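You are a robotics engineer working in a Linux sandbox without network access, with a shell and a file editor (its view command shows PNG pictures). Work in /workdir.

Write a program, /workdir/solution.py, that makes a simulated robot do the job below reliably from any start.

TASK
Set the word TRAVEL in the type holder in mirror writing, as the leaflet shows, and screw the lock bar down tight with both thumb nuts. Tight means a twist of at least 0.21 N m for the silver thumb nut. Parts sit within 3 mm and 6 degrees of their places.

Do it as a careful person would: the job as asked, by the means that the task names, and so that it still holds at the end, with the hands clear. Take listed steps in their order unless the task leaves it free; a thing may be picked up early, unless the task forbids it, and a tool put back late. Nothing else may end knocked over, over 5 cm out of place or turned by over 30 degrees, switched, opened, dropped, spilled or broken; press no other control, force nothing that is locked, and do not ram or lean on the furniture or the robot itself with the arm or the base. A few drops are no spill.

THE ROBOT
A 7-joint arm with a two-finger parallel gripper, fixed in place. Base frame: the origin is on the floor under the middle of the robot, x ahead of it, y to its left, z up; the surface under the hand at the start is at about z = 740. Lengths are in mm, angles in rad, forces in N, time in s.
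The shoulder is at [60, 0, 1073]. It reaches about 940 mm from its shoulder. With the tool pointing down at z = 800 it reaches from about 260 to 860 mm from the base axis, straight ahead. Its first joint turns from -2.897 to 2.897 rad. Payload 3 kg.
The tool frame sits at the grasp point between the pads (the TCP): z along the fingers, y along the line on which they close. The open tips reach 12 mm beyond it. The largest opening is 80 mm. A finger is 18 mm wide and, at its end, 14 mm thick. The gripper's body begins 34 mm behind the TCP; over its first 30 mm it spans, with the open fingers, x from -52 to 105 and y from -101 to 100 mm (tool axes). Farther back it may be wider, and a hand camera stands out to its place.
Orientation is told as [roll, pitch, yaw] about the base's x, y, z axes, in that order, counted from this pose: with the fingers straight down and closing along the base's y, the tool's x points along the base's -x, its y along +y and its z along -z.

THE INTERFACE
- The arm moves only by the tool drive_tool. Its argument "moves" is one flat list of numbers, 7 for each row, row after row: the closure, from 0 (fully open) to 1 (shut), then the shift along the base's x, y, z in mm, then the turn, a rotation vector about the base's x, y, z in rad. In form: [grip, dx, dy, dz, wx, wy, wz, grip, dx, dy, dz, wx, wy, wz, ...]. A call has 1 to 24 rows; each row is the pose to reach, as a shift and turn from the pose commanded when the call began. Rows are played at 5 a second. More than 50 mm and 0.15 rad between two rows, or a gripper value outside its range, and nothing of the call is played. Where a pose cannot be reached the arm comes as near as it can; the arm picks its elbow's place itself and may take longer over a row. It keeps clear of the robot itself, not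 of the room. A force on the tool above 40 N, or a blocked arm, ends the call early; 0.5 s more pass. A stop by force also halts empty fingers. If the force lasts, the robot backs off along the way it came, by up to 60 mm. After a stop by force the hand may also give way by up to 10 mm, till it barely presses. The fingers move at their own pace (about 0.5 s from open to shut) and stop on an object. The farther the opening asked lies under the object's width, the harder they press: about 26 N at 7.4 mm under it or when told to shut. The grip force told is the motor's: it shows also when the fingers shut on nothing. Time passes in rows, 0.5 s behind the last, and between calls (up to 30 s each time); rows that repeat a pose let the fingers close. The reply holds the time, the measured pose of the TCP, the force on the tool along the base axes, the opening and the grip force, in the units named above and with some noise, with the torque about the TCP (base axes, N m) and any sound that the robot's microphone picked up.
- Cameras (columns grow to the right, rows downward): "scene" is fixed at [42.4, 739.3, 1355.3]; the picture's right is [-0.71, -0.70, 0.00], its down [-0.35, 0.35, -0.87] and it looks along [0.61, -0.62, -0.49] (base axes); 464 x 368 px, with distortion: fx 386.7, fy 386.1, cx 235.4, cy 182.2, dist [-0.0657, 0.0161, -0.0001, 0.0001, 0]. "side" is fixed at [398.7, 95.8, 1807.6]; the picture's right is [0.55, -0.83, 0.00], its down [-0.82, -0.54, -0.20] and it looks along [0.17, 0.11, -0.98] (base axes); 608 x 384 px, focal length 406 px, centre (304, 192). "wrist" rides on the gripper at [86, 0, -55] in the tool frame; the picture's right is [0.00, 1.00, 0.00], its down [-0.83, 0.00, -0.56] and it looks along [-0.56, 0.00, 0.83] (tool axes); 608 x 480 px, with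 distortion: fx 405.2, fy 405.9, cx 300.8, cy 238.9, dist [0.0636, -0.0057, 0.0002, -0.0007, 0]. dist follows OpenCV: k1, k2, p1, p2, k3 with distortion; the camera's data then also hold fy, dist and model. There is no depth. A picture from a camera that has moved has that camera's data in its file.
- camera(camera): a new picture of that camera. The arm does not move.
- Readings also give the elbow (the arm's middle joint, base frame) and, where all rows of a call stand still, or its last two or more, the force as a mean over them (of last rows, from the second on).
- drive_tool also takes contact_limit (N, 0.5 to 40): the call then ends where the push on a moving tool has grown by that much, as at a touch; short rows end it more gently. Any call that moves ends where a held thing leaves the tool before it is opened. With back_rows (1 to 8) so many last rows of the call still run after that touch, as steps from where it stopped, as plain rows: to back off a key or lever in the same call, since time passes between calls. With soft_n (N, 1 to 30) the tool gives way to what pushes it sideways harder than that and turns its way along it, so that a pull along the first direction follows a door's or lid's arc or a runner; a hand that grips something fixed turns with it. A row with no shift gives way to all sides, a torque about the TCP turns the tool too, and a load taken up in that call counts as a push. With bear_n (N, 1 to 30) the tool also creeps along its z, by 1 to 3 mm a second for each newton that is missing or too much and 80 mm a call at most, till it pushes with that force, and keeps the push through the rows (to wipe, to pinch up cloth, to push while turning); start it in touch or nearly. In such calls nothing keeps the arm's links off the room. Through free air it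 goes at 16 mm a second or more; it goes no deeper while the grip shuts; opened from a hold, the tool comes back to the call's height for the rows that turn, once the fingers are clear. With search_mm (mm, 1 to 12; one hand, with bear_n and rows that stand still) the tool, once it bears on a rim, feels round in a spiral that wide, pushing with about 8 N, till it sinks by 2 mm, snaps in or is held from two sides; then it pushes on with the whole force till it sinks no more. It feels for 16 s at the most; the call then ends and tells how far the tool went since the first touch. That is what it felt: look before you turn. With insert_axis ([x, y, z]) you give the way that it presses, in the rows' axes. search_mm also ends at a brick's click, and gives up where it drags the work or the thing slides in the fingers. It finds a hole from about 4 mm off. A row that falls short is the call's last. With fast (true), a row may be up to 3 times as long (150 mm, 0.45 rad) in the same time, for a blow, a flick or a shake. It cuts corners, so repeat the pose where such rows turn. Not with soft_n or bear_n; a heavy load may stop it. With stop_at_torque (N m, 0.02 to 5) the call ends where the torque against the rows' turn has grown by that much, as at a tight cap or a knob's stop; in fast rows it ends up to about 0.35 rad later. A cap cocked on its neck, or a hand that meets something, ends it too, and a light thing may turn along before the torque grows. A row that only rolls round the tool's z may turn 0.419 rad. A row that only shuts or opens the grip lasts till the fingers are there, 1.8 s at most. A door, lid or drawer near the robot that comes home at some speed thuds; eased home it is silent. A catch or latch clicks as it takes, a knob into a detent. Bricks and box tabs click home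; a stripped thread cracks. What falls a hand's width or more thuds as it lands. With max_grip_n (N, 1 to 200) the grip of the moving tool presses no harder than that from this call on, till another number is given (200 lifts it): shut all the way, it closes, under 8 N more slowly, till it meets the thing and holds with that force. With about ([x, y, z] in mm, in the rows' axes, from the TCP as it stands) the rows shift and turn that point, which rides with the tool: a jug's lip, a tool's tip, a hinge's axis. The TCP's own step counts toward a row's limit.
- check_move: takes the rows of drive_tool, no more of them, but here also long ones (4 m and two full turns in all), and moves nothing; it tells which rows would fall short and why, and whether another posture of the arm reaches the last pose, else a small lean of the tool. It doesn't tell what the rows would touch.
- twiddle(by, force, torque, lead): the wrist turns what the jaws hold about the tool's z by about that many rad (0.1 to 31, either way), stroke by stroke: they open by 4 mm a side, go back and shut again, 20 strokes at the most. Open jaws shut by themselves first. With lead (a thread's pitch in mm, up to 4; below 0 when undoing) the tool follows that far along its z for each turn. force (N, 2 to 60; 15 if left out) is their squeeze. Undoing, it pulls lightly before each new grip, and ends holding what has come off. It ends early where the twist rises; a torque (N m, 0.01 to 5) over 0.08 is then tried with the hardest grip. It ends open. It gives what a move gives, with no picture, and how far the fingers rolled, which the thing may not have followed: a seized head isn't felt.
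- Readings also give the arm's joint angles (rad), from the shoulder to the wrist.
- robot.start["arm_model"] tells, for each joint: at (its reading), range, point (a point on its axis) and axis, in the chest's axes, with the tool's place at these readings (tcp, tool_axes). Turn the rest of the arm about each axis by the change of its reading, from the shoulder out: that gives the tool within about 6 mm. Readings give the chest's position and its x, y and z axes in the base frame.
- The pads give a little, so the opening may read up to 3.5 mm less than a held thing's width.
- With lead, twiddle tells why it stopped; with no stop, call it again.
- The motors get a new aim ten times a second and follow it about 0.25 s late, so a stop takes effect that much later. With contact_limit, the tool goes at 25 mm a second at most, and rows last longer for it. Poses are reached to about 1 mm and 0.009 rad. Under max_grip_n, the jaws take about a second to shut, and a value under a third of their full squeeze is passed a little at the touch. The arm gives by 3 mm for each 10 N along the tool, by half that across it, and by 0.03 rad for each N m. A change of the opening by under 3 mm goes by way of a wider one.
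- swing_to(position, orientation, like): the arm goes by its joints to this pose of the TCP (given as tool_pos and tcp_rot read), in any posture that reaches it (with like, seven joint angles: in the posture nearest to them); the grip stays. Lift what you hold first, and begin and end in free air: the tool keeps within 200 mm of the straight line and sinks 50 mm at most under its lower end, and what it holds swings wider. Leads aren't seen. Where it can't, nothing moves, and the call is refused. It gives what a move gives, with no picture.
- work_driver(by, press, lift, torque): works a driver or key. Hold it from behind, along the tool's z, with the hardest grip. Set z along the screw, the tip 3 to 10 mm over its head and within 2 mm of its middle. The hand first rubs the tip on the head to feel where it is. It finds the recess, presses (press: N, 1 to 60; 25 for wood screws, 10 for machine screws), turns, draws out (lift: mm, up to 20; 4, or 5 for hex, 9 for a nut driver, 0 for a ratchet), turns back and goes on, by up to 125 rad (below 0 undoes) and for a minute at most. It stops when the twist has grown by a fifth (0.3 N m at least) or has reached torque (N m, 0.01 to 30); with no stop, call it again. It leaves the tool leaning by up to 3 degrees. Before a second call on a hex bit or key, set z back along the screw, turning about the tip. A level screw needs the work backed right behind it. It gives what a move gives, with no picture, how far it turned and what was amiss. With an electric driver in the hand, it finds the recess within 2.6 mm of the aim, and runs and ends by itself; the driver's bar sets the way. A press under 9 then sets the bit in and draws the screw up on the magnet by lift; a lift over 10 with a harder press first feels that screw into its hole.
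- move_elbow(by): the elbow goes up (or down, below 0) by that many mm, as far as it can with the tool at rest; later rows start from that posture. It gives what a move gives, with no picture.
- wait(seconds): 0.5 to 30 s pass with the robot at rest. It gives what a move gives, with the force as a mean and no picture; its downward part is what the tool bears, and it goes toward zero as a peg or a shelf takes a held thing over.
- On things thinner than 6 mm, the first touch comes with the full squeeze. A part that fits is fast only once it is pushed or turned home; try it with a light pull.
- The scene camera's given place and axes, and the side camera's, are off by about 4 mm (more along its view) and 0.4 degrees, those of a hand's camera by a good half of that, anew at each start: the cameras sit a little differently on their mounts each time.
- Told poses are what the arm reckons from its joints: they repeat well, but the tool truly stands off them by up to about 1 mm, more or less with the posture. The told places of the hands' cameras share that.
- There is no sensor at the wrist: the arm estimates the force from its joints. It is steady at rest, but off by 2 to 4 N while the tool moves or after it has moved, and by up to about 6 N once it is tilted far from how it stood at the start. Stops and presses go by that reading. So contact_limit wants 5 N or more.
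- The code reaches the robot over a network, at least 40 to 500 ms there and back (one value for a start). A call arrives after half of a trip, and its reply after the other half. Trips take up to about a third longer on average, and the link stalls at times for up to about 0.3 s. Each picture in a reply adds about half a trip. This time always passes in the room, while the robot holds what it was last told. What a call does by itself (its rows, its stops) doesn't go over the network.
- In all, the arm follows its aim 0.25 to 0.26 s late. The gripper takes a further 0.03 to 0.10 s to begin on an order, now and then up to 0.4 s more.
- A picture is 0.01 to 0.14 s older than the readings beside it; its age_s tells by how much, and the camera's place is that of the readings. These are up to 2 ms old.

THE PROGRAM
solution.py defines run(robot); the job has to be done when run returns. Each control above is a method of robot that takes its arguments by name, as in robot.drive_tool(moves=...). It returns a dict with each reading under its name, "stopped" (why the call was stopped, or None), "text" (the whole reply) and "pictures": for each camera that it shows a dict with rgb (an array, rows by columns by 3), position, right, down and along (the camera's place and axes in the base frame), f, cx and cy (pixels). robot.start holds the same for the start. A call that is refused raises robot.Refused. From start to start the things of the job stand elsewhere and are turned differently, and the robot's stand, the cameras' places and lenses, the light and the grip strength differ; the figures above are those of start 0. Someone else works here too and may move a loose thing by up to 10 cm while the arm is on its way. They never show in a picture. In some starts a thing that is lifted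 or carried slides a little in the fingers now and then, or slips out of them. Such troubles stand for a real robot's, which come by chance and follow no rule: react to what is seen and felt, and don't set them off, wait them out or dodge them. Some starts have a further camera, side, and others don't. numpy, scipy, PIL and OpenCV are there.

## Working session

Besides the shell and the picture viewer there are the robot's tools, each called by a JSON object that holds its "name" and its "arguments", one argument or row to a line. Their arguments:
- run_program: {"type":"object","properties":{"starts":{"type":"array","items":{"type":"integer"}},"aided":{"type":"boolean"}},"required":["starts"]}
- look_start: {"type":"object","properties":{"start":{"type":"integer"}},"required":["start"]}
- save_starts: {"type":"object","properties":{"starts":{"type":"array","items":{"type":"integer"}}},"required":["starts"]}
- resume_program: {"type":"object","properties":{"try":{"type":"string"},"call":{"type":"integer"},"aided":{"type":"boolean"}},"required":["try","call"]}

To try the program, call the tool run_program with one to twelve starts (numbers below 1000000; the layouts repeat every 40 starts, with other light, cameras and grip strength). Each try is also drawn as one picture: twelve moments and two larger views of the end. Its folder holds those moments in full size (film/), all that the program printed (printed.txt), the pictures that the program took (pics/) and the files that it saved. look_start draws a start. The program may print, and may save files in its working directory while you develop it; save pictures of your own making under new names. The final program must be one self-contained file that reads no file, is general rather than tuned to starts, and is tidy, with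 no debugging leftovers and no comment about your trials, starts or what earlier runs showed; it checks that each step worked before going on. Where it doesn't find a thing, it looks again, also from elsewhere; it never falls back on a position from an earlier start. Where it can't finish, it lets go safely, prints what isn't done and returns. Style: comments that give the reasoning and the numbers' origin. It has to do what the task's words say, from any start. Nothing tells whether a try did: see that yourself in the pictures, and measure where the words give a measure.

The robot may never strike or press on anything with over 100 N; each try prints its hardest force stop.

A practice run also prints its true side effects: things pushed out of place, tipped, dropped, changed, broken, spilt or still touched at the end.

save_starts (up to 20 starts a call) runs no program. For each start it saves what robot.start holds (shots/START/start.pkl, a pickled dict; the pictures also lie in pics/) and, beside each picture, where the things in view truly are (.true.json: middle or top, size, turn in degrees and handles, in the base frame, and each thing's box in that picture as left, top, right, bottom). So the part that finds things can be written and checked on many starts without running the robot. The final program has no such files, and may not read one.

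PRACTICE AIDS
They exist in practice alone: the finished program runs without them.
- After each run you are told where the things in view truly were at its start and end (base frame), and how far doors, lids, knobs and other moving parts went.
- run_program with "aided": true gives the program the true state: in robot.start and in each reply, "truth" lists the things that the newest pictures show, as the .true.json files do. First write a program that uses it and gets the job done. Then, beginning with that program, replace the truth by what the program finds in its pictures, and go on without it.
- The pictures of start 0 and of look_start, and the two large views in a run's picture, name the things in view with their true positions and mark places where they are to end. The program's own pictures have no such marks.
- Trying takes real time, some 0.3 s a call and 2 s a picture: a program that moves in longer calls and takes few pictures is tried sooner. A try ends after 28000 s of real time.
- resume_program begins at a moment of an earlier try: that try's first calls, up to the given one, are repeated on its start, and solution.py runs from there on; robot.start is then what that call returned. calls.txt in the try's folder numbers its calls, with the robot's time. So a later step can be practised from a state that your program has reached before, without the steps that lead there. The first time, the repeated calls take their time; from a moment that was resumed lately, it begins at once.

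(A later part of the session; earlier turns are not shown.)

{"name": "run_program", "arguments": {
  "starts": [1036,1037,1038,1039,1040,1041,1042,1043,1044,1045,1046,1047]
}}

```text
start 1036: the program ran to its end; ended at 1288 s after 814 calls; force stops 0; side effects: none; picture: runs/044_start1036/film.png
truly, at the start (base frame, mm): brass letter v type middle [558.0, 472.0, 769.0], turned 135.0 degrees; brass letter e type middle [486.0, 84.0, 759.0], turned -132.0 degrees; brass letter t type middle [535.0, 411.0, 769.0], turned -52.0 degrees; brass letter a type middle [775.0, 82.0, 769.0], turned 125.0 degrees; brass letter l type middle [547.0, 111.0, 769.0], turned -87.0 degrees; brass letter r type middle [775.0, 3.0, 769.0], turned -12.0 degrees; lock bar middle [725.0, 170.0, 765.0], turned -90.0 degrees; silver thumb nut middle [792.0, 332.0, 757.0], turned -175.0 degrees; silver thumb nut middle [793.0, 135.0, 757.0], turned -106.0 degrees; type holder middle [615.0, 170.0, 776.0], turned -90.0 degrees; green project board middle [655.0, 170.0, 751.0], turned -90.0 degrees; brass letter k type middle [585.0, 420.0, 769.0], turned -90.0 degrees; brass letter f type middle [655.0, -20.0, 769.0], turned -90.0 degrees
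truly, at the end (base frame, mm): brass letter v type middle [615.0, 182.0, 783.0], turned -90.0 degrees; brass letter e type middle [615.0, 207.0, 783.0], turned -90.0 degrees; brass letter t type middle [614.0, 109.0, 783.0], turned -90.0 degrees; brass letter a type middle [614.0, 158.0, 783.0], turned -90.0 degrees; brass letter l type middle [614.0, 231.0, 783.0], turned -90.0 degrees; brass letter r type middle [614.0, 133.0, 783.0], turned -90.0 degrees; lock bar middle [614.0, 169.0, 783.0], turned -90.0 degrees; silver thumb nut middle [614.0, 270.0, 793.0], turned 174.0 degrees; silver thumb nut middle [614.0, 70.0, 793.0], turned 111.0 degrees; type holder middle [614.0, 170.0, 776.0], turned -90.0 degrees; green project board middle [655.0, 170.0, 751.0], turned -90.0 degrees; brass letter f type middle [655.0, -20.0, 769.0], turned -90.0 degrees; brass letter k type middle [585.0, 420.0, 769.0], turned -90.0 degrees; journal title leaflet middle [920.0, 170.0, 873.0], turned -90.0 degrees
A thumb nut is down on the bar and bears a twist of 0.28 N m.
A thumb nut is down on the bar and bears a twist of 0.28 N m.
TRAVEL is set, and both thumb nuts hold the lock bar down tight.

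start 1037: the program ran to its end; ended at 1462 s after 806 calls; force stops 0; side effects: none; picture: runs/044_start1037/film.png
truly, at the start (base frame, mm): brass letter v type middle [636.0, 398.0, 769.0], turned -115.0 degrees; brass letter e type middle [609.0, 551.0, 769.0], turned -113.0 degrees; brass letter t type middle [535.0, 196.0, 769.0], turned 157.0 degrees; brass letter a type middle [676.0, 211.0, 769.0], turned -177.0 degrees; brass letter l type middle [485.0, 144.0, 759.0], turned -92.0 degrees; brass letter r type middle [626.0, -84.0, 769.0], turned 95.0 degrees; lock bar middle [725.0, 220.0, 765.0], turned -90.0 degrees; silver thumb nut middle [791.0, 467.0, 757.0], turned 64.0 degrees; silver thumb nut middle [763.0, -15.0, 757.0], turned 6.0 degrees; brass letter k type middle [585.0, 470.0, 769.0], turned -90.0 degrees; type holder middle [615.0, 220.0, 776.0], turned -90.0 degrees; green project board middle [655.0, 220.0, 751.0], turned -90.0 degrees
truly, at the end (base frame, mm): brass letter v type middle [614.0, 232.0, 783.0], turned -91.0 degrees; brass letter e type middle [614.0, 256.0, 783.0], turned -91.0 degrees; brass letter t type middle [612.0, 158.0, 783.0], turned -91.0 degrees; brass letter a type middle [613.0, 207.0, 783.0], turned -91.0 degrees; brass letter l type middle [614.0, 280.0, 783.0], turned -91.0 degrees; brass letter r type middle [613.0, 183.0, 783.0], turned -91.0 degrees; lock bar middle [613.0, 219.0, 783.0], turned -91.0 degrees; silver thumb nut middle [615.0, 319.0, 793.0], turned 62.0 degrees; silver thumb nut middle [612.0, 120.0, 793.0], turned -114.0 degrees; type holder middle [613.0, 219.0, 776.0], turned -91.0 degrees; green project board middle [656.0, 220.0, 751.0],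 turned -90.0 degrees; brass letter f type middle [656.0, 30.0, 769.0], turned -90.0 degrees; brass letter k type middle [586.0, 470.0, 769.0], turned -90.0 degrees; journal title leaflet middle [923.0, 233.0, 873.0], turned -90.0 degrees
Looking again, since the hand did not get there (stopped in row 1: the held thing left the tool; the commanded pose is now the measured one).
A thumb nut is down on the bar and bears a twist of 0.25 N m.
A thumb nut is down on the bar and bears a twist of 0.25 N m.
TRAVEL is set, and both thumb nuts hold the lock bar down tight.

start 1038: the program ran to its end; ended at 1506 s after 801 calls; force stops 0; side effects: none; picture: runs/044_start1038/film.png
truly, at the start (base frame, mm): brass letter v type middle [566.0, -9.0, 769.0], turned 113.0 degrees; brass letter e type middle [539.0, 43.0, 759.0], turned -148.0 degrees; brass letter t type middle [638.0, 253.0, 769.0], turned 66.0 degrees; brass letter a type middle [665.0, -90.0, 769.0], turned 77.0 degrees; brass letter l type middle [657.0, -243.0, 769.0], turned -113.0 degrees; brass letter r type middle [586.0, -67.0, 769.0], turned 92.0 degrees; lock bar middle [775.0, 70.0, 765.0], turned -90.0 degrees; silver thumb nut middle [580.0, 135.0, 757.0], turned -12.0 degrees; silver thumb nut middle [804.0, -81.0, 757.0], turned -175.0 degrees; type holder middle [665.0, 70.0, 776.0], turned -90.0 degrees; green project board middle [705.0, 70.0, 751.0], turned -90.0 degrees; brass letter f type middle [705.0, -120.0, 769.0], turned -90.0 degrees; brass letter k type middle [635.0, 320.0, 769.0], turned -90.0 degrees
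truly, at the end (base frame, mm): brass letter v type middle [663.0, 82.0, 783.0], turned -90.0 degrees; brass letter e type middle [663.0, 106.0, 783.0], turned -90.0 degrees; brass letter t type middle [663.0, 9.0, 783.0], turned -90.0 degrees; brass letter a type middle [663.0, 57.0, 783.0], turned -90.0 degrees; brass letter l type middle [663.0, 131.0, 783.0], turned -90.0 degrees; brass letter r type middle [663.0, 33.0, 783.0], turned -90.0 degrees; lock bar middle [663.0, 69.0, 783.0], turned -90.0 degrees; silver thumb nut middle [663.0, -30.0, 793.0], turned 173.0 degrees; silver thumb nut middle [663.0, 170.0, 793.0], turned 67.0 degrees; type holder middle [663.0, 70.0, 776.0], turned -90.0 degrees; green project board middle [705.0, 70.0, 751.0], turned -90.0 degrees; brass letter f type middle [705.0, -120.0, 769.0], turned -90.0 degrees; brass letter k type middle [635.0, 320.0, 769.0], turned -90.0 degrees; journal title leaflet middle [974.0, 30.0, 873.0], turned -87.0 degrees
A thumb nut is down on the bar and bears a twist of 0.28 N m.
A thumb nut is down on the bar and bears a twist of 0.25 N m.
TRAVEL is set, and both thumb nuts hold the lock bar down tight.

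start 1039: the program ran to its end; ended at 1446 s after 884 calls; force stops 0; side effects: none; picture: runs/044_start1039/film.png
truly, at the start (base frame, mm): brass letter v type middle [541.0, -42.0, 769.0], turned -137.0 degrees; brass letter e type middle [755.0, 213.0, 769.0], turned 17.0 degrees; brass letter t type middle [731.0, 345.0, 769.0], turned 161.0 degrees; brass letter a type middle [772.0, 23.0, 769.0], turned 150.0 degrees; brass letter l type middle [475.0, -133.0, 750.0], turned 95.0 degrees; brass letter r type middle [471.0, -155.0, 750.0], turned -15.0 degrees; lock bar middle [725.0, 70.0, 765.0], turned -90.0 degrees; silver thumb nut middle [679.0, 110.0, 757.0], turned 1.0 degrees; silver thumb nut middle [781.0, -180.0, 757.0], turned 38.0 degrees; brass letter f type middle [655.0, -120.0, 769.0], turned -90.0 degrees; type holder middle [615.0, 70.0, 776.0], turned -90.0 degrees
truly, at the end (base frame, mm): brass letter v type middle [613.0, 83.0, 783.0], turned -90.0 degrees; brass letter e type middle [614.0, 107.0, 783.0], turned -90.0 degrees; brass letter t type middle [614.0, 9.0, 783.0], turned -90.0 degrees; brass letter a type middle [614.0, 58.0, 783.0], turned -90.0 degrees; brass letter l type middle [614.0, 131.0, 783.0], turned -90.0 degrees; brass letter r type middle [614.0, 34.0, 783.0], turned -90.0 degrees; lock bar middle [613.0, 70.0, 783.0], turned -90.0 degrees; silver thumb nut middle [614.0, -30.0, 793.0], turned -138.0 degrees; silver thumb nut middle [614.0, 170.0, 793.0], turned -49.0 degrees; type holder middle [614.0, 70.0, 776.0], turned -90.0 degrees; green project board middle [655.0, 70.0, 751.0], turned -90.0 degrees; brass letter f type middle [655.0, -120.0, 769.0], turned -90.0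 degrees; brass letter k type middle [585.0, 320.0, 769.0], turned -90.0 degrees; journal title leaflet middle [920.0, 88.0, 873.0], turned -87.0 degrees
Looking again, since the hand did not get there (stopped in row 7: the held thing left the tool; the commanded pose is now the measured one).
A thumb nut is down on the bar and bears a twist of 0.28 N m.
A thumb nut is down on the bar and bears a twist of 0.28 N m.
TRAVEL is set, and both thumb nuts hold the lock bar down tight.

start 1040: the program ran to its end; ended at 1419 s after 863 calls; force stops 0; side effects: none; picture: runs/044_start1040/film.png
truly, at the start (base frame, mm): brass letter v type middle [478.0, 125.0, 750.0], turned 176.0 degrees; brass letter e type middle [794.0, 444.0, 769.0], turned -8.0 degrees; brass letter t type middle [710.0, 503.0, 769.0], turned -132.0 degrees; brass letter a type middle [792.0, 250.0, 769.0], turned -177.0 degrees; brass letter l type middle [710.0, -46.0, 769.0], turned -63.0 degrees; brass letter r type middle [754.0, 71.0, 769.0], turned -175.0 degrees; lock bar middle [725.0, 220.0, 765.0], turned -90.0 degrees; silver thumb nut middle [716.0, 372.0, 757.0], turned 150.0 degrees; silver thumb nut middle [786.0, -2.0, 757.0], turned -173.0 degrees; brass letter f type middle [655.0, 30.0, 769.0], turned -90.0 degrees; type holder middle [615.0, 220.0, 776.0], turned -90.0 degrees
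truly, at the end (base frame, mm): brass letter v type middle [614.0, 232.0, 783.0], turned -90.0 degrees; brass letter e type middle [614.0, 256.0, 783.0], turned -90.0 degrees; brass letter t type middle [614.0, 159.0, 783.0], turned -90.0 degrees; brass letter a type middle [614.0, 208.0, 783.0], turned -90.0 degrees; brass letter l type middle [614.0, 281.0, 783.0], turned -90.0 degrees; brass letter r type middle [614.0, 183.0, 783.0], turned -90.0 degrees; lock bar middle [614.0, 219.0, 783.0], turned -90.0 degrees; silver thumb nut middle [615.0, 120.0, 793.0], turned 3.0 degrees; silver thumb nut middle [614.0, 320.0, 793.0], turned 23.0 degrees; type holder middle [614.0, 220.0, 776.0], turned -90.0 degrees; green project board middle [655.0, 220.0, 751.0], turned -90.0 degrees; brass letter f type middle [655.0, 30.0, 769.0], turned -90.0 degrees; brass letter k type middle [585.0, 470.0, 769.0], turned -90.0 degrees; journal title leaflet middle [917.0, 186.0, 873.0], turned -90.0 degrees
A thumb nut is down on the bar and bears a twist of 0.28 N m.
A thumb nut is down on the bar and bears a twist of 0.28 N m.
TRAVEL is set, and both thumb nuts hold the lock bar down tight.

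start 1041: the program ran to its end; ended at 1454 s after 830 calls; force stops 0; side effects: none; picture: runs/044_start1041/film.png
truly, at the start (base frame, mm): brass letter v type middle [585.0, 118.0, 769.0], turned 137.0 degrees; brass letter e type middle [741.0, 491.0, 769.0], turned -82.0 degrees; brass letter t type middle [724.0, 315.0, 769.0], turned 102.0 degrees; brass letter a type middle [566.0, 160.0, 769.0], turned -99.0 degrees; brass letter l type middle [616.0, -146.0, 769.0], turned 175.0 degrees; brass letter r type middle [838.0, 208.0, 769.0], turned -22.0 degrees; lock bar middle [775.0, 170.0, 765.0], turned -90.0 degrees; silver thumb nut middle [605.0, 376.0, 757.0], turned -158.0 degrees; silver thumb nut middle [796.0, -98.0, 757.0], turned 34.0 degrees; brass letter k type middle [635.0, 420.0, 769.0], turned -90.0 degrees; type holder middle [665.0, 170.0, 776.0], turned -90.0 degrees
truly, at the end (base frame, mm): brass letter v type middle [665.0, 183.0, 783.0], turned -90.0 degrees; brass letter e type middle [665.0, 207.0, 783.0], turned -90.0 degrees; brass letter t type middle [665.0, 109.0, 783.0], turned -90.0 degrees; brass letter a type middle [665.0, 158.0, 783.0], turned -90.0 degrees; brass letter l type middle [664.0, 231.0, 783.0], turned -90.0 degrees; brass letter r type middle [665.0, 133.0, 783.0], turned -90.0 degrees; lock bar middle [665.0, 169.0, 783.0], turned -90.0 degrees; silver thumb nut middle [665.0, 70.0, 793.0], turned 2.0 degrees; silver thumb nut middle [664.0, 270.0, 793.0], turned -160.0 degrees; type holder middle [664.0, 170.0, 776.0], turned -90.0 degrees; green project board middle [705.0, 170.0, 751.0], turned -90.0 degrees; brass letter f type middle [705.0, -20.0, 769.0],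 turned -90.0 degrees; brass letter k type middle [635.0, 420.0, 769.0], turned -90.0 degrees; journal title leaflet middle [970.0, 170.0, 873.0], turned -90.0 degrees
Looking again, since the hand did not get there (stopped in row 1: the held thing left the tool; the commanded pose is now the measured one).
A thumb nut is down on the bar and bears a twist of 0.28 N m.
A thumb nut is down on the bar and bears a twist of 0.28 N m.
TRAVEL is set, and both thumb nuts hold the lock bar down tight.

start 1042: the program ran to its end; ended at 2424 s after 1132 calls; force stops 0; side effects: none; picture: runs/044_start1042/film.png
truly, at the start (base frame, mm): brass letter v type middle [696.0, 487.0, 750.0], turned 93.0 degrees; brass letter e type middle [822.0, 35.0, 769.0], turned -9.0 degrees; brass letter t type middle [787.0, 309.0, 769.0], turned -15.0 degrees; brass letter a type middle [542.0, -70.0, 759.0], turned -8.0 degrees; brass letter l type middle [863.0, -57.0, 758.0], turned -91.0 degrees; brass letter r type middle [841.0, -20.0, 769.0], turned -137.0 degrees; lock bar middle [775.0, 120.0, 765.0], turned -90.0 degrees; silver thumb nut middle [583.0, 66.0, 757.0], turned -98.0 degrees; silver thumb nut middle [633.0, -112.0, 757.0], turned 140.0 degrees; brass letter f type middle [705.0, -70.0, 769.0], turned -90.0 degrees; type holder middle [665.0, 120.0, 776.0], turned -90.0 degrees
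truly, at the end (base frame, mm): brass letter v type middle [667.0, 133.0, 783.0], turned -90.0 degrees; brass letter e type middle [667.0, 157.0, 783.0], turned -90.0 degrees; brass letter t type middle [667.0, 60.0, 783.0], turned -90.0 degrees; brass letter a type middle [667.0, 109.0, 783.0], turned -90.0 degrees; brass letter l type middle [667.0, 182.0, 783.0], turned -90.0 degrees; brass letter r type middle [667.0, 84.0, 783.0], turned -90.0 degrees; lock bar middle [667.0, 120.0, 783.0], turned -90.0 degrees; silver thumb nut middle [666.0, 21.0, 793.0], turned 127.0 degrees; silver thumb nut middle [667.0, 221.0, 793.0], turned -7.0 degrees; type holder middle [667.0, 121.0, 776.0], turned -90.0 degrees; green project board middle [707.0, 121.0, 751.0], turned -90.0 degrees; brass letter f type middle [707.0, -69.0, 769.0], turned -90.0 degrees; brass letter k type middle [637.0, 371.0, 769.0], turned -90.0 degrees; journal title leaflet middle [970.0, 120.0, 873.0], turned -90.0 degrees
Looking again, since the hand did not get there (stopped in row 10: the held thing left the tool; the commanded pose is now the measured one).
Looking again, since the hand did not get there (stopped in row 8: the held thing left the tool; the commanded pose is now the measured one).
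Looking again, since the hand did not get there (stopped in row 7: the held thing left the tool; the commanded pose is now the measured one).
Looking again, since the hand did not get there (stopped in row 8: the held thing left the tool; the commanded pose is now the measured one).
Looking again, since the hand did not get there (stopped in row 1: the held thing left the tool; the commanded pose is now the measured one).
A thumb nut is down on the bar and bears a twist of 0.28 N m.
A thumb nut is down on the bar and bears a twist of 0.28 N m.
TRAVEL is set, and both thumb nuts hold the lock bar down tight.

start 1043: the program ran to its end; ended at 1540 s after 885 calls; force stops 0; side effects: none; picture: runs/044_start1043/film.png
truly, at the start (base frame, mm): brass letter v type middle [623.0, 313.0, 769.0], turned 151.0 degrees; brass letter e type middle [722.0, 324.0, 769.0], turned 58.0 degrees; brass letter t type middle [629.0, 260.0, 769.0], turned 14.0 degrees; brass letter a type middle [516.0, -3.0, 769.0], turned 95.0 degrees; brass letter l type middle [732.0, -163.0, 769.0], turned 121.0 degrees; brass letter r type middle [478.0, -94.0, 750.0], turned -31.0 degrees; lock bar middle [725.0, 70.0, 765.0], turned -90.0 degrees; silver thumb nut middle [505.0, 175.0, 749.0], turned 38.0 degrees; silver thumb nut middle [503.0, -223.0, 749.0], turned -20.0 degrees; brass letter k type middle [585.0, 320.0, 769.0], turned -90.0 degrees
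truly, at the end (base frame, mm): brass letter v type middle [614.0, 82.0, 783.0], turned -90.0 degrees; brass letter e type middle [615.0, 107.0, 783.0], turned -90.0 degrees; brass letter t type middle [615.0, 10.0, 783.0], turned -90.0 degrees; brass letter a type middle [615.0, 58.0, 783.0], turned -90.0 degrees; brass letter l type middle [614.0, 131.0, 783.0], turned -90.0 degrees; brass letter r type middle [615.0, 34.0, 783.0], turned -90.0 degrees; lock bar middle [614.0, 70.0, 783.0], turned -90.0 degrees; silver thumb nut middle [615.0, -30.0, 793.0], turned -136.0 degrees; silver thumb nut middle [614.0, 170.0, 793.0], turned 5.0 degrees; type holder middle [615.0, 70.0, 776.0], turned -90.0 degrees; green project board middle [655.0, 70.0, 751.0], turned -90.0 degrees; brass letter f type middle [655.0, -120.0, 769.0], turned -90.0 degrees; brass letter k type middle [585.0, 320.0, 769.0], turned -90.0 degrees; journal title leaflet middle [924.0, 70.0, 873.0], turned -93.0 degrees
A thumb nut is down on the bar and bears a twist of 0.28 N m.
A thumb nut is down on the bar and bears a twist of 0.28 N m.
TRAVEL is set, and both thumb nuts hold the lock bar down tight.

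start 1044: the program ran to its end; ended at 1629 s after 934 calls; force stops 0; side effects: none; picture: runs/044_start1044/film.png
truly, at the start (base frame, mm): brass letter v type middle [531.0, 205.0, 750.0], turned -20.0 degrees; brass letter e type middle [812.0, 288.0, 769.0], turned 138.0 degrees; brass letter t type middle [733.0, 105.0, 769.0], turned -177.0 degrees; brass letter a type middle [576.0, 99.0, 769.0], turned 112.0 degrees; brass letter l type middle [652.0, -361.0, 750.0], turned 89.0 degrees; brass letter r type middle [605.0, -309.0, 769.0], turned 61.0 degrees; lock bar middle [775.0, 20.0, 765.0], turned -90.0 degrees; silver thumb nut middle [558.0, 11.0, 752.0], turned 144.0 degrees; silver thumb nut middle [652.0, -283.0, 757.0], turned 9.0 degrees; brass letter f type middle [705.0, -170.0, 769.0], turned -90.0 degrees; type holder middle [665.0, 20.0, 776.0], turned -90.0 degrees
truly, at the end (base frame, mm): brass letter v type middle [664.0, 31.0, 783.0], turned -90.0 degrees; brass letter e type middle [664.0, 57.0, 783.0], turned -90.0 degrees; brass letter t type middle [664.0, -41.0, 783.0], turned -90.0 degrees; brass letter a type middle [664.0, 7.0, 783.0], turned -90.0 degrees; brass letter l type middle [664.0, 80.0, 783.0], turned -90.0 degrees; brass letter r type middle [664.0, -17.0, 783.0], turned -90.0 degrees; lock bar middle [663.0, 19.0, 783.0], turned -90.0 degrees; silver thumb nut middle [664.0, 120.0, 793.0], turned 105.0 degrees; silver thumb nut middle [664.0, -80.0, 793.0], turned -127.0 degrees; type holder middle [664.0, 20.0, 776.0], turned -90.0 degrees; green project board middle [704.0, 20.0, 751.0], turned -90.0 degrees; brass letter f type middle [704.0, -170.0, 769.0], turned -90.0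 degrees; brass letter k type middle [634.0, 270.0, 769.0], turned -90.0 degrees; journal title leaflet middle [975.0, 43.0, 873.0], turned -88.0 degrees
Looking again, since the grip on type L failed.
A thumb nut is down on the bar and bears a twist of 0.28 N m.
A thumb nut is down on the bar and bears a twist of 0.28 N m.
TRAVEL is set, and both thumb nuts hold the lock bar down tight.

start 1045: the program ran to its end; ended at 1611 s after 941 calls; force stops 0; side effects: none; picture: runs/044_start1045/film.png
truly, at the start (base frame, mm): brass letter v type middle [814.0, 350.0, 758.0], turned 90.0 degrees; brass letter e type middle [605.0, 455.0, 769.0], turned 176.0 degrees; brass letter t type middle [709.0, 481.0, 769.0], turned 96.0 degrees; brass letter a type middle [497.0, -44.0, 759.0], turned -33.0 degrees; brass letter l type middle [529.0, -121.0, 769.0], turned -127.0 degrees; brass letter r type middle [475.0, 110.0, 750.0], turned -10.0 degrees; lock bar middle [725.0, 170.0, 765.0], turned -90.0 degrees; silver thumb nut middle [503.0, 279.0, 749.0], turned -116.0 degrees; silver thumb nut middle [790.0, 174.0, 757.0], turned -20.0 degrees; brass letter f type middle [655.0, -20.0, 769.0], turned -90.0 degrees; type holder middle [615.0, 170.0, 776.0], turned -90.0 degrees; green project board middle [655.0, 170.0, 751.0], turned -90.0 degrees
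truly, at the end (base frame, mm): brass letter v type middle [615.0, 183.0, 783.0], turned -90.0 degrees; brass letter e type middle [615.0, 207.0, 783.0], turned -90.0 degrees; brass letter t type middle [616.0, 109.0, 783.0], turned -90.0 degrees; brass letter a type middle [615.0, 159.0, 783.0], turned -90.0 degrees; brass letter l type middle [615.0, 231.0, 783.0], turned -90.0 degrees; brass letter r type middle [616.0, 134.0, 783.0], turned -90.0 degrees; lock bar middle [616.0, 170.0, 783.0], turned -89.0 degrees; silver thumb nut middle [615.0, 270.0, 793.0], turned 107.0 degrees; silver thumb nut middle [616.0, 70.0, 793.0], turned -161.0 degrees; type holder middle [615.0, 170.0, 776.0], turned -90.0 degrees; green project board middle [655.0, 170.0, 751.0], turned -90.0 degrees; brass letter f type middle [655.0, -20.0, 769.0], turned -90.0 degrees; brass letter k type middle [585.0, 420.0, 769.0], turned -90.0 degrees; journal title leaflet middle [920.0, 170.0, 873.0], turned -90.0 degrees
A thumb nut is down on the bar and bears a twist of 0.28 N m.
A thumb nut is down on the bar and bears a twist of 0.25 N m.
TRAVEL is set, and both thumb nuts hold the lock bar down tight.

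start 1046: the program ran to its end; ended at 1404 s after 847 calls; force stops 0; side effects: none; picture: runs/044_start1046/film.png
truly, at the start (base frame, mm): brass letter v type middle [496.0, -47.0, 759.0], turned -84.0 degrees; brass letter e type middle [551.0, 62.0, 769.0], turned 156.0 degrees; brass letter t type middle [493.0, 186.0, 759.0], turned 120.0 degrees; brass letter a type middle [547.0, -286.0, 769.0], turned -84.0 degrees; brass letter l type middle [497.0, -190.0, 759.0], turned 45.0 degrees; brass letter r type middle [787.0, 41.0, 769.0], turned 122.0 degrees; lock bar middle [725.0, 20.0, 765.0], turned -90.0 degrees; silver thumb nut middle [537.0, 302.0, 757.0], turned -48.0 degrees; silver thumb nut middle [758.0, -133.0, 757.0], turned 122.0 degrees; type holder middle [615.0, 20.0, 776.0], turned -90.0 degrees; brass letter k type middle [585.0, 270.0, 769.0], turned -90.0 degrees; green project board middle [655.0, 20.0, 751.0], turned -90.0 degrees; brass letter f type middle [655.0, -170.0, 769.0], turned -90.0 degrees
truly, at the end (base frame, mm): brass letter v type middle [616.0, 33.0, 783.0], turned -90.0 degrees; brass letter e type middle [616.0, 57.0, 783.0], turned -90.0 degrees; brass letter t type middle [616.0, -41.0, 783.0], turned -90.0 degrees; brass letter a type middle [616.0, 8.0, 783.0], turned -90.0 degrees; brass letter l type middle [616.0, 82.0, 783.0], turned -90.0 degrees; brass letter r type middle [616.0, -16.0, 783.0], turned -90.0 degrees; lock bar middle [616.0, 21.0, 783.0], turned -90.0 degrees; silver thumb nut middle [616.0, 120.0, 793.0], turned 82.0 degrees; silver thumb nut middle [616.0, -80.0, 793.0], turned -60.0 degrees; type holder middle [616.0, 20.0, 776.0], turned -90.0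 degrees; green project board middle [656.0, 20.0, 751.0], turned -90.0 degrees; brass letter f type middle [656.0, -170.0, 769.0], turned -90.0 degrees; brass letter k type middle [586.0, 270.0, 769.0], turned -90.0 degrees; journal title leaflet middle [927.0, 18.0, 873.0], turned -91.0 degrees
Looking again, since the hand did not get there (stopped in row 1: the held thing left the tool; the commanded pose is now the measured one).
Looking again, since the hand did not get there (stopped in row 11: the held thing left the tool; the commanded pose is now the measured one).
A thumb nut is down on the bar and bears a twist of 0.28 N m.
A thumb nut is down on the bar and bears a twist of 0.28 N m.
TRAVEL is set, and both thumb nuts hold the lock bar down tight.

start 1047: the program ran to its end; ended at 1406 s after 840 calls; force stops 0; side effects: none; picture: runs/044_start1047/film.png
truly, at the start (base frame, mm): brass letter v type middle [544.0, 254.0, 769.0], turned -135.0 degrees; brass letter e type middle [784.0, 4.0, 769.0], turned -163.0 degrees; brass letter t type middle [534.0, 151.0, 769.0], turned -162.0 degrees; brass letter a type middle [672.0, -120.0, 769.0], turned 93.0 degrees; brass letter l type middle [846.0, -123.0, 750.0], turned -176.0 degrees; brass letter r type middle [527.0, 44.0, 769.0], turned -146.0 degrees; lock bar middle [725.0, 120.0, 765.0], turned -90.0 degrees; silver thumb nut middle [782.0, 145.0, 757.0], turned 102.0 degrees; silver thumb nut middle [605.0, -156.0, 757.0], turned 104.0 degrees; brass letter f type middle [655.0, -70.0, 769.0], turned -90.0 degrees; type holder middle [615.0, 120.0, 776.0], turned -90.0 degrees; green project board middle [655.0, 120.0, 751.0], turned -90.0 degrees
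truly, at the end (base frame, mm): brass letter v type middle [615.0, 132.0, 783.0], turned -90.0 degrees; brass letter e type middle [615.0, 157.0, 783.0], turned -90.0 degrees; brass letter t type middle [615.0, 59.0, 783.0], turned -90.0 degrees; brass letter a type middle [615.0, 108.0, 783.0], turned -90.0 degrees; brass letter l type middle [615.0, 181.0, 783.0], turned -90.0 degrees; brass letter r type middle [615.0, 84.0, 783.0], turned -90.0 degrees; lock bar middle [615.0, 119.0, 783.0], turned -90.0 degrees; silver thumb nut middle [614.0, 220.0, 793.0], turned -69.0 degrees; silver thumb nut middle [615.0, 20.0, 793.0], turned -119.0 degrees; type holder middle [614.0, 120.0, 776.0], turned -90.0 degrees; green project board middle [655.0, 120.0, 751.0], turned -90.0 degrees; brass letter f type middle [655.0, -70.0, 769.0], turned -90.0 degrees; brass letter k type middle [585.0, 370.0, 769.0], turned -90.0 degrees; journal title leaflet middle [924.0, 121.0, 873.0], turned -91.0 degrees
A thumb nut is down on the bar and bears a twist of 0.28 N m.
A thumb nut is down on the bar and bears a twist of 0.25 N m.
TRAVEL is set, and both thumb nuts hold the lock bar down tight.
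```

{"name": "run_program", "arguments": {
  "starts": [1048,1049,1050,1051]
}}

```text
start 1048: the program ran to its end; ended at 1374 s after 804 calls; force stops 0; side effects: none; picture: runs/045_start1048/film.png
truly, at the start (base frame, mm): brass letter v type middle [569.0, 204.0, 769.0], turned -71.0 degrees; brass letter e type middle [729.0, 125.0, 769.0], turned -135.0 degrees; brass letter t type middle [782.0, 278.0, 769.0], turned 71.0 degrees; brass letter a type middle [656.0, -278.0, 769.0], turned -11.0 degrees; brass letter l type middle [599.0, -238.0, 769.0], turned 142.0 degrees; brass letter r type middle [612.0, -188.0, 769.0], turned -74.0 degrees; lock bar middle [775.0, 20.0, 765.0], turned -90.0 degrees; silver thumb nut middle [721.0, 298.0, 757.0], turned 18.0 degrees; silver thumb nut middle [657.0, -328.0, 751.0], turned -59.0 degrees; brass letter f type middle [705.0, -170.0, 769.0], turned -90.0 degrees; type holder middle [665.0, 20.0, 776.0], turned -90.0 degrees
truly, at the end (base frame, mm): brass letter v type middle [666.0, 33.0, 783.0], turned -90.0 degrees; brass letter e type middle [666.0, 57.0, 783.0], turned -90.0 degrees; brass letter t type middle [666.0, -41.0, 783.0], turned -90.0 degrees; brass letter a type middle [666.0, 9.0, 783.0], turned -90.0 degrees; brass letter l type middle [666.0, 82.0, 783.0], turned -90.0 degrees; brass letter r type middle [666.0, -16.0, 783.0], turned -90.0 degrees; lock bar middle [666.0, 21.0, 783.0], turned -90.0 degrees; silver thumb nut middle [666.0, -79.0, 793.0], turned -157.0 degrees; silver thumb nut middle [666.0, 121.0, 793.0], turned 19.0 degrees; type holder middle [666.0, 21.0, 776.0], turned -90.0 degrees; green project board middle [705.0, 20.0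, 751.0], turned -90.0 degrees; brass letter f type middle [705.0, -170.0, 769.0], turned -90.0 degrees; brass letter k type middle [635.0, 270.0, 769.0], turned -90.0 degrees; journal title leaflet middle [971.0, 15.0, 873.0], turned -87.0 degrees
A thumb nut is down on the bar and bears a twist of 0.28 N m.
A thumb nut is down on the bar and bears a twist of 0.28 N m.
TRAVEL is set, and both thumb nuts hold the lock bar down tight.

start 1049: the program ran to its end; ended at 1576 s after 856 calls; force stops 0; side effects: none; picture: runs/045_start1049/film.png
truly, at the start (base frame, mm): brass letter v type middle [568.0, 176.0, 769.0], turned 117.0 degrees; brass letter e type middle [601.0, 66.0, 769.0], turned 161.0 degrees; brass letter t type middle [767.0, 277.0, 769.0], turned 81.0 degrees; brass letter a type middle [730.0, 165.0, 769.0], turned 18.0 degrees; brass letter l type middle [712.0, -163.0, 769.0], turned 37.0 degrees; brass letter r type middle [524.0, 89.0, 750.0], turned -4.0 degrees; lock bar middle [775.0, 120.0, 765.0], turned -90.0 degrees; silver thumb nut middle [664.0, 447.0, 757.0], turned 1.0 degrees; silver thumb nut middle [578.0, -126.0, 757.0], turned 16.0 degrees; type holder middle [665.0, 120.0, 776.0], turned -90.0 degrees
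truly, at the end (base frame, mm): brass letter v type middle [665.0, 132.0, 783.0], turned -90.0 degrees; brass letter e type middle [665.0, 156.0, 783.0], turned -90.0 degrees; brass letter t type middle [665.0, 58.0, 783.0], turned -90.0 degrees; brass letter a type middle [665.0, 107.0, 783.0], turned -90.0 degrees; brass letter l type middle [665.0, 181.0, 783.0], turned -90.0 degrees; brass letter r type middle [665.0, 83.0, 783.0], turned -90.0 degrees; lock bar middle [664.0, 119.0, 783.0], turned -90.0 degrees; silver thumb nut middle [665.0, 20.0, 793.0], turned 158.0 degrees; silver thumb nut middle [665.0, 220.0, 793.0], turned -21.0 degrees; type holder middle [665.0, 120.0, 776.0], turned -90.0 degrees; green project board middle [706.0, 120.0, 751.0], turned -90.0 degrees; brass letter f type middle [706.0, -70.0, 769.0], turned -90.0 degrees; brass letter k type middle [636.0, 370.0, 769.0], turned -90.0 degrees; journal title leaflet middle [968.0, 145.0, 873.0], turned -91.0 degrees
A thumb nut is down on the bar and bears a twist of 0.28 N m.
A thumb nut is down on the bar and bears a twist of 0.28 N m.
TRAVEL is set, and both thumb nuts hold the lock bar down tight.

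start 1050: the program ran to its end; ended at 1438 s after 829 calls; force stops 0; side effects: none; picture: runs/045_start1050/film.png
truly, at the start (base frame, mm): brass letter v type middle [537.0, 64.0, 759.0], turned 27.0 degrees; brass letter e type middle [598.0, 130.0, 769.0], turned -162.0 degrees; brass letter t type middle [527.0, 307.0, 750.0], turned -89.0 degrees; brass letter a type middle [761.0, -87.0, 769.0], turned -47.0 degrees; brass letter l type middle [537.0, 4.0, 759.0], turned -5.0 degrees; brass letter r type middle [815.0, 20.0, 769.0], turned -176.0 degrees; lock bar middle [775.0, 70.0, 765.0], turned -90.0 degrees; silver thumb nut middle [681.0, 283.0, 757.0], turned 160.0 degrees; silver thumb nut middle [731.0, -263.0, 757.0], turned -97.0 degrees
truly, at the end (base frame, mm): brass letter v type middle [666.0, 83.0, 783.0], turned -90.0 degrees; brass letter e type middle [666.0, 107.0, 783.0], turned -90.0 degrees; brass letter t type middle [666.0, 10.0, 783.0], turned -90.0 degrees; brass letter a type middle [666.0, 58.0, 783.0], turned -89.0 degrees; brass letter l type middle [666.0, 131.0, 783.0], turned -90.0 degrees; brass letter r type middle [666.0, 34.0, 783.0], turned -90.0 degrees; lock bar middle [666.0, 70.0, 783.0], turned -90.0 degrees; silver thumb nut middle [666.0, -29.0, 793.0], turned -39.0 degrees; silver thumb nut middle [665.0, 171.0, 793.0], turned 148.0 degrees; type holder middle [666.0, 71.0, 776.0], turned -90.0 degrees; green project board middle [705.0, 70.0, 751.0], turned -90.0 degrees; brass letter f type middle [705.0, -120.0, 769.0], turned -90.0 degrees; brass letter k type middle [635.0, 320.0, 769.0], turned -90.0 degrees; journal title leaflet middle [973.0, 75.0, 873.0],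 turned -89.0 degrees
A thumb nut is down on the bar and bears a twist of 0.28 N m.
A thumb nut is down on the bar and bears a twist of 0.28 N m.
TRAVEL is set, and both thumb nuts hold the lock bar down tight.

start 1051: the program ran to its end; ended at 1542 s after 920 calls; force stops 0; side effects: none; picture: runs/045_start1051/film.png
truly, at the start (base frame, mm): brass letter v type middle [519.0, 287.0, 769.0], turned -29.0 degrees; brass letter e type middle [670.0, 378.0, 769.0], turned 22.0 degrees; brass letter t type middle [814.0, 134.0, 758.0], turned -78.0 degrees; brass letter a type middle [698.0, -182.0, 769.0], turned -130.0 degrees; brass letter l type middle [759.0, -150.0, 769.0], turned -160.0 degrees; brass letter r type middle [504.0, -213.0, 759.0], turned -7.0 degrees; lock bar middle [725.0, 70.0, 765.0], turned -90.0 degrees; silver thumb nut middle [641.0, 233.0, 757.0], turned -79.0 degrees; silver thumb nut middle [496.0, -135.0, 747.0], turned -162.0 degrees; brass letter f type middle [655.0, -120.0, 769.0], turned -90.0 degrees; type holder middle [615.0, 70.0, 776.0], turned -90.0 degrees; green project board middle [655.0, 70.0, 751.0], turned -90.0 degrees
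truly, at the end (base frame, mm): brass letter v type middle [615.0, 82.0, 783.0], turned -90.0 degrees; brass letter e type middle [616.0, 106.0, 783.0], turned -90.0 degrees; brass letter t type middle [616.0, 9.0, 783.0], turned -90.0 degrees; brass letter a type middle [616.0, 57.0, 783.0], turned -90.0 degrees; brass letter l type middle [616.0, 131.0, 783.0], turned -90.0 degrees; brass letter r type middle [616.0, 33.0, 783.0], turned -90.0 degrees; lock bar middle [616.0, 69.0, 783.0], turned -89.0 degrees; silver thumb nut middle [616.0, -30.0, 793.0], turned 88.0 degrees; silver thumb nut middle [615.0, 170.0, 793.0], turned 61.0 degrees; type holder middle [616.0, 70.0, 776.0], turned -90.0 degrees; green project board middle [657.0, 70.0, 751.0], turned -90.0 degrees; brass letter f type middle [657.0, -120.0, 769.0], turned -90.0 degrees; brass letter k type middle [586.0, 320.0, 769.0], turned -90.0 degrees; journal title leaflet middle [924.0, 75.0, 873.0], turned -90.0 degrees
Looking again, since the bar sits badly in the fingers.
A thumb nut is down on the bar and bears a twist of 0.28 N m.
A thumb nut is down on the bar and bears a twist of 0.28 N m.
TRAVEL is set, and both thumb nuts hold the lock bar down tight.
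```

```bash
cd /workdir
cmp solution.py keep_clean_042.py && echo same
for d in runs/04[2-5]_*; do n=$(grep -c "left the tool\|slipped out" $d/printed.txt); [ $n -gt 0 ] && echo "$d $n"; done | awk '{s+=$2;n++;printf "%s:%s ",substr($1,15),$2} END{print "\nslips",s,"in",n}'
cat runs/04[2-5]_*/printed.txt | sed 's/row [0-9]*/row N/' | cut -c1-110 | sort | uniq -c
grep -n -i "truth\|open(\|pickle\|imwrite\|start [0-9]\|trial\|earlier run\|debug\|todo" solution.py; grep -n "^import\|^from" solution.py; sed -n 1,30p solution.py
```

```text
same
1019:3 1024:3 1025:4 1028:1 1030:3 1031:1 1034:3 1035:1 1037:1 1039:1 1041:1 1042:5 1046:2 
slips 29 in 13
     10 A thumb nut is down on the bar and bears a twist of 0.25 N m.
     70 A thumb nut is down on the bar and bears a twist of 0.28 N m.
      1 Looking again, since the bar sits badly in the fingers.
      1 Looking again, since the grip on type L failed.
     27 Looking again, since the hand did not get there (stopped in row N: the held thing left the tool; the commanded
      1 Looking again, since the nut sits badly in the fingers.
      1 Looking again, since the nut slid sideways between the fingers.
      1 Looking again, since the nut slipped out of the fingers.
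      1 Looking again, since type A slipped out of the fingers.
     40 TRAVEL is set, and both thumb nuts hold the lock bar down tight.
12:import itertools
14:import cv2
15:import numpy as np
16:from scipy.spatial.transform import Rotation
"""Set TRAVEL in the type holder, lay the lock bar on and tighten both thumb nuts.

The program keeps a box model of the bench and fits it to the edges in the hand camera's
pictures. Every part is measured just before it is gripped, again in the fingers and once more
where it was put. A part that cannot go to its place from where it lies (on its side, leaning,
hemmed in) is first set down on a free spot and gripped anew.

Lengths are in mm, angles in rad. Poses are 4 x 4 matrices in the base frame. The frames of
board, holder, bar and types have x to the right and y away as seen from the holder's front,
and their origin in the middle of the underside.
"""
import itertools

import cv2
import numpy as np
from scipy.spatial.transform import Rotation

DEG = np.pi / 180
X, Y, Z = np.eye(3)


class Trouble(Exception):
    """A step did not go as planned; the caller looks again and tries anew."""


class Missing(Trouble):
    """A thing was not found, even after looking everywhere."""


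# ---------------------------------------------------------------- poses
```

View /workdir/runs/045_start1051/film.png

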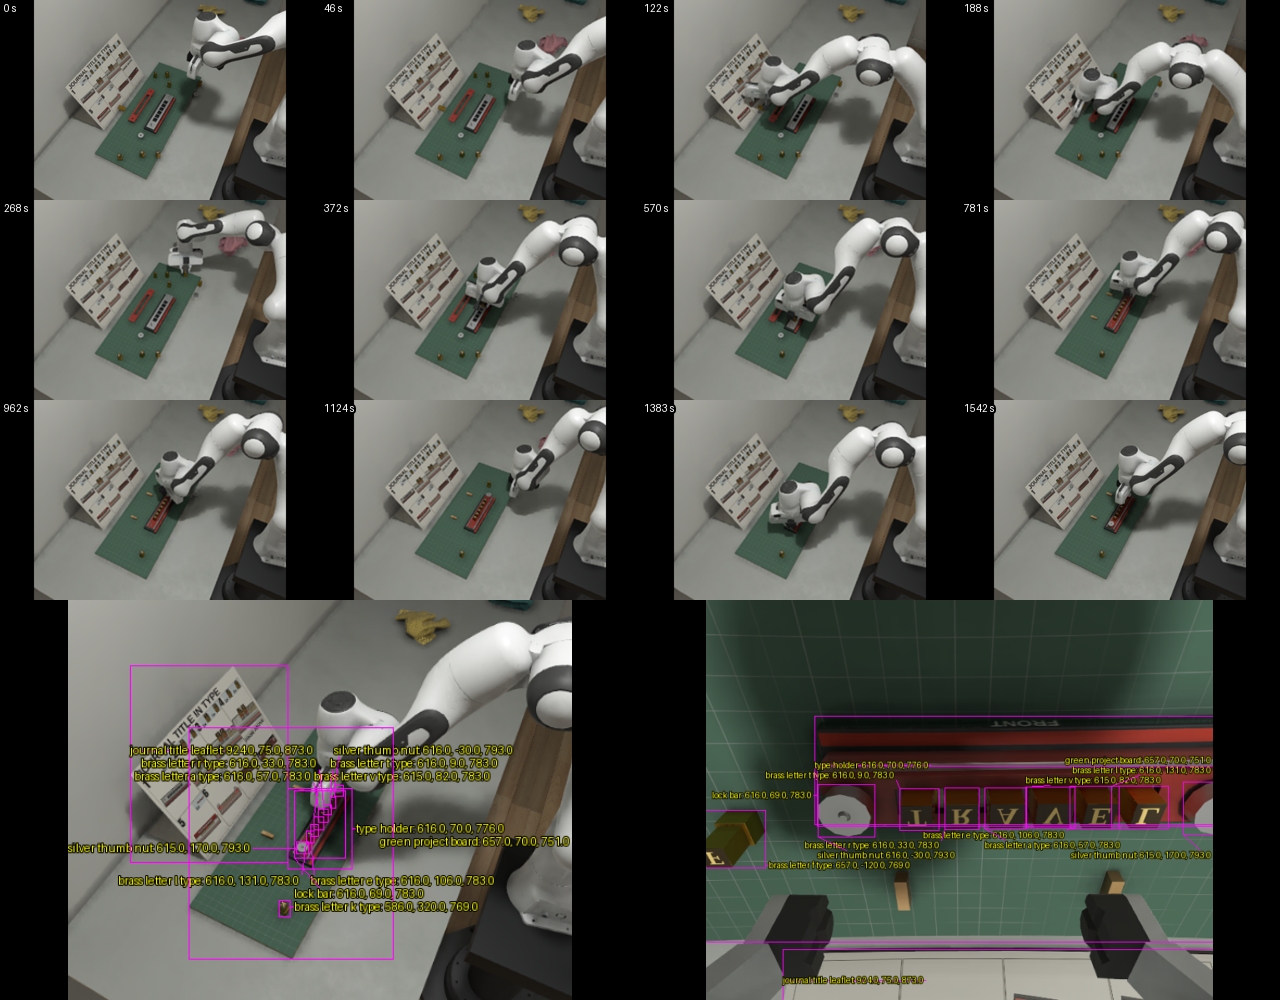

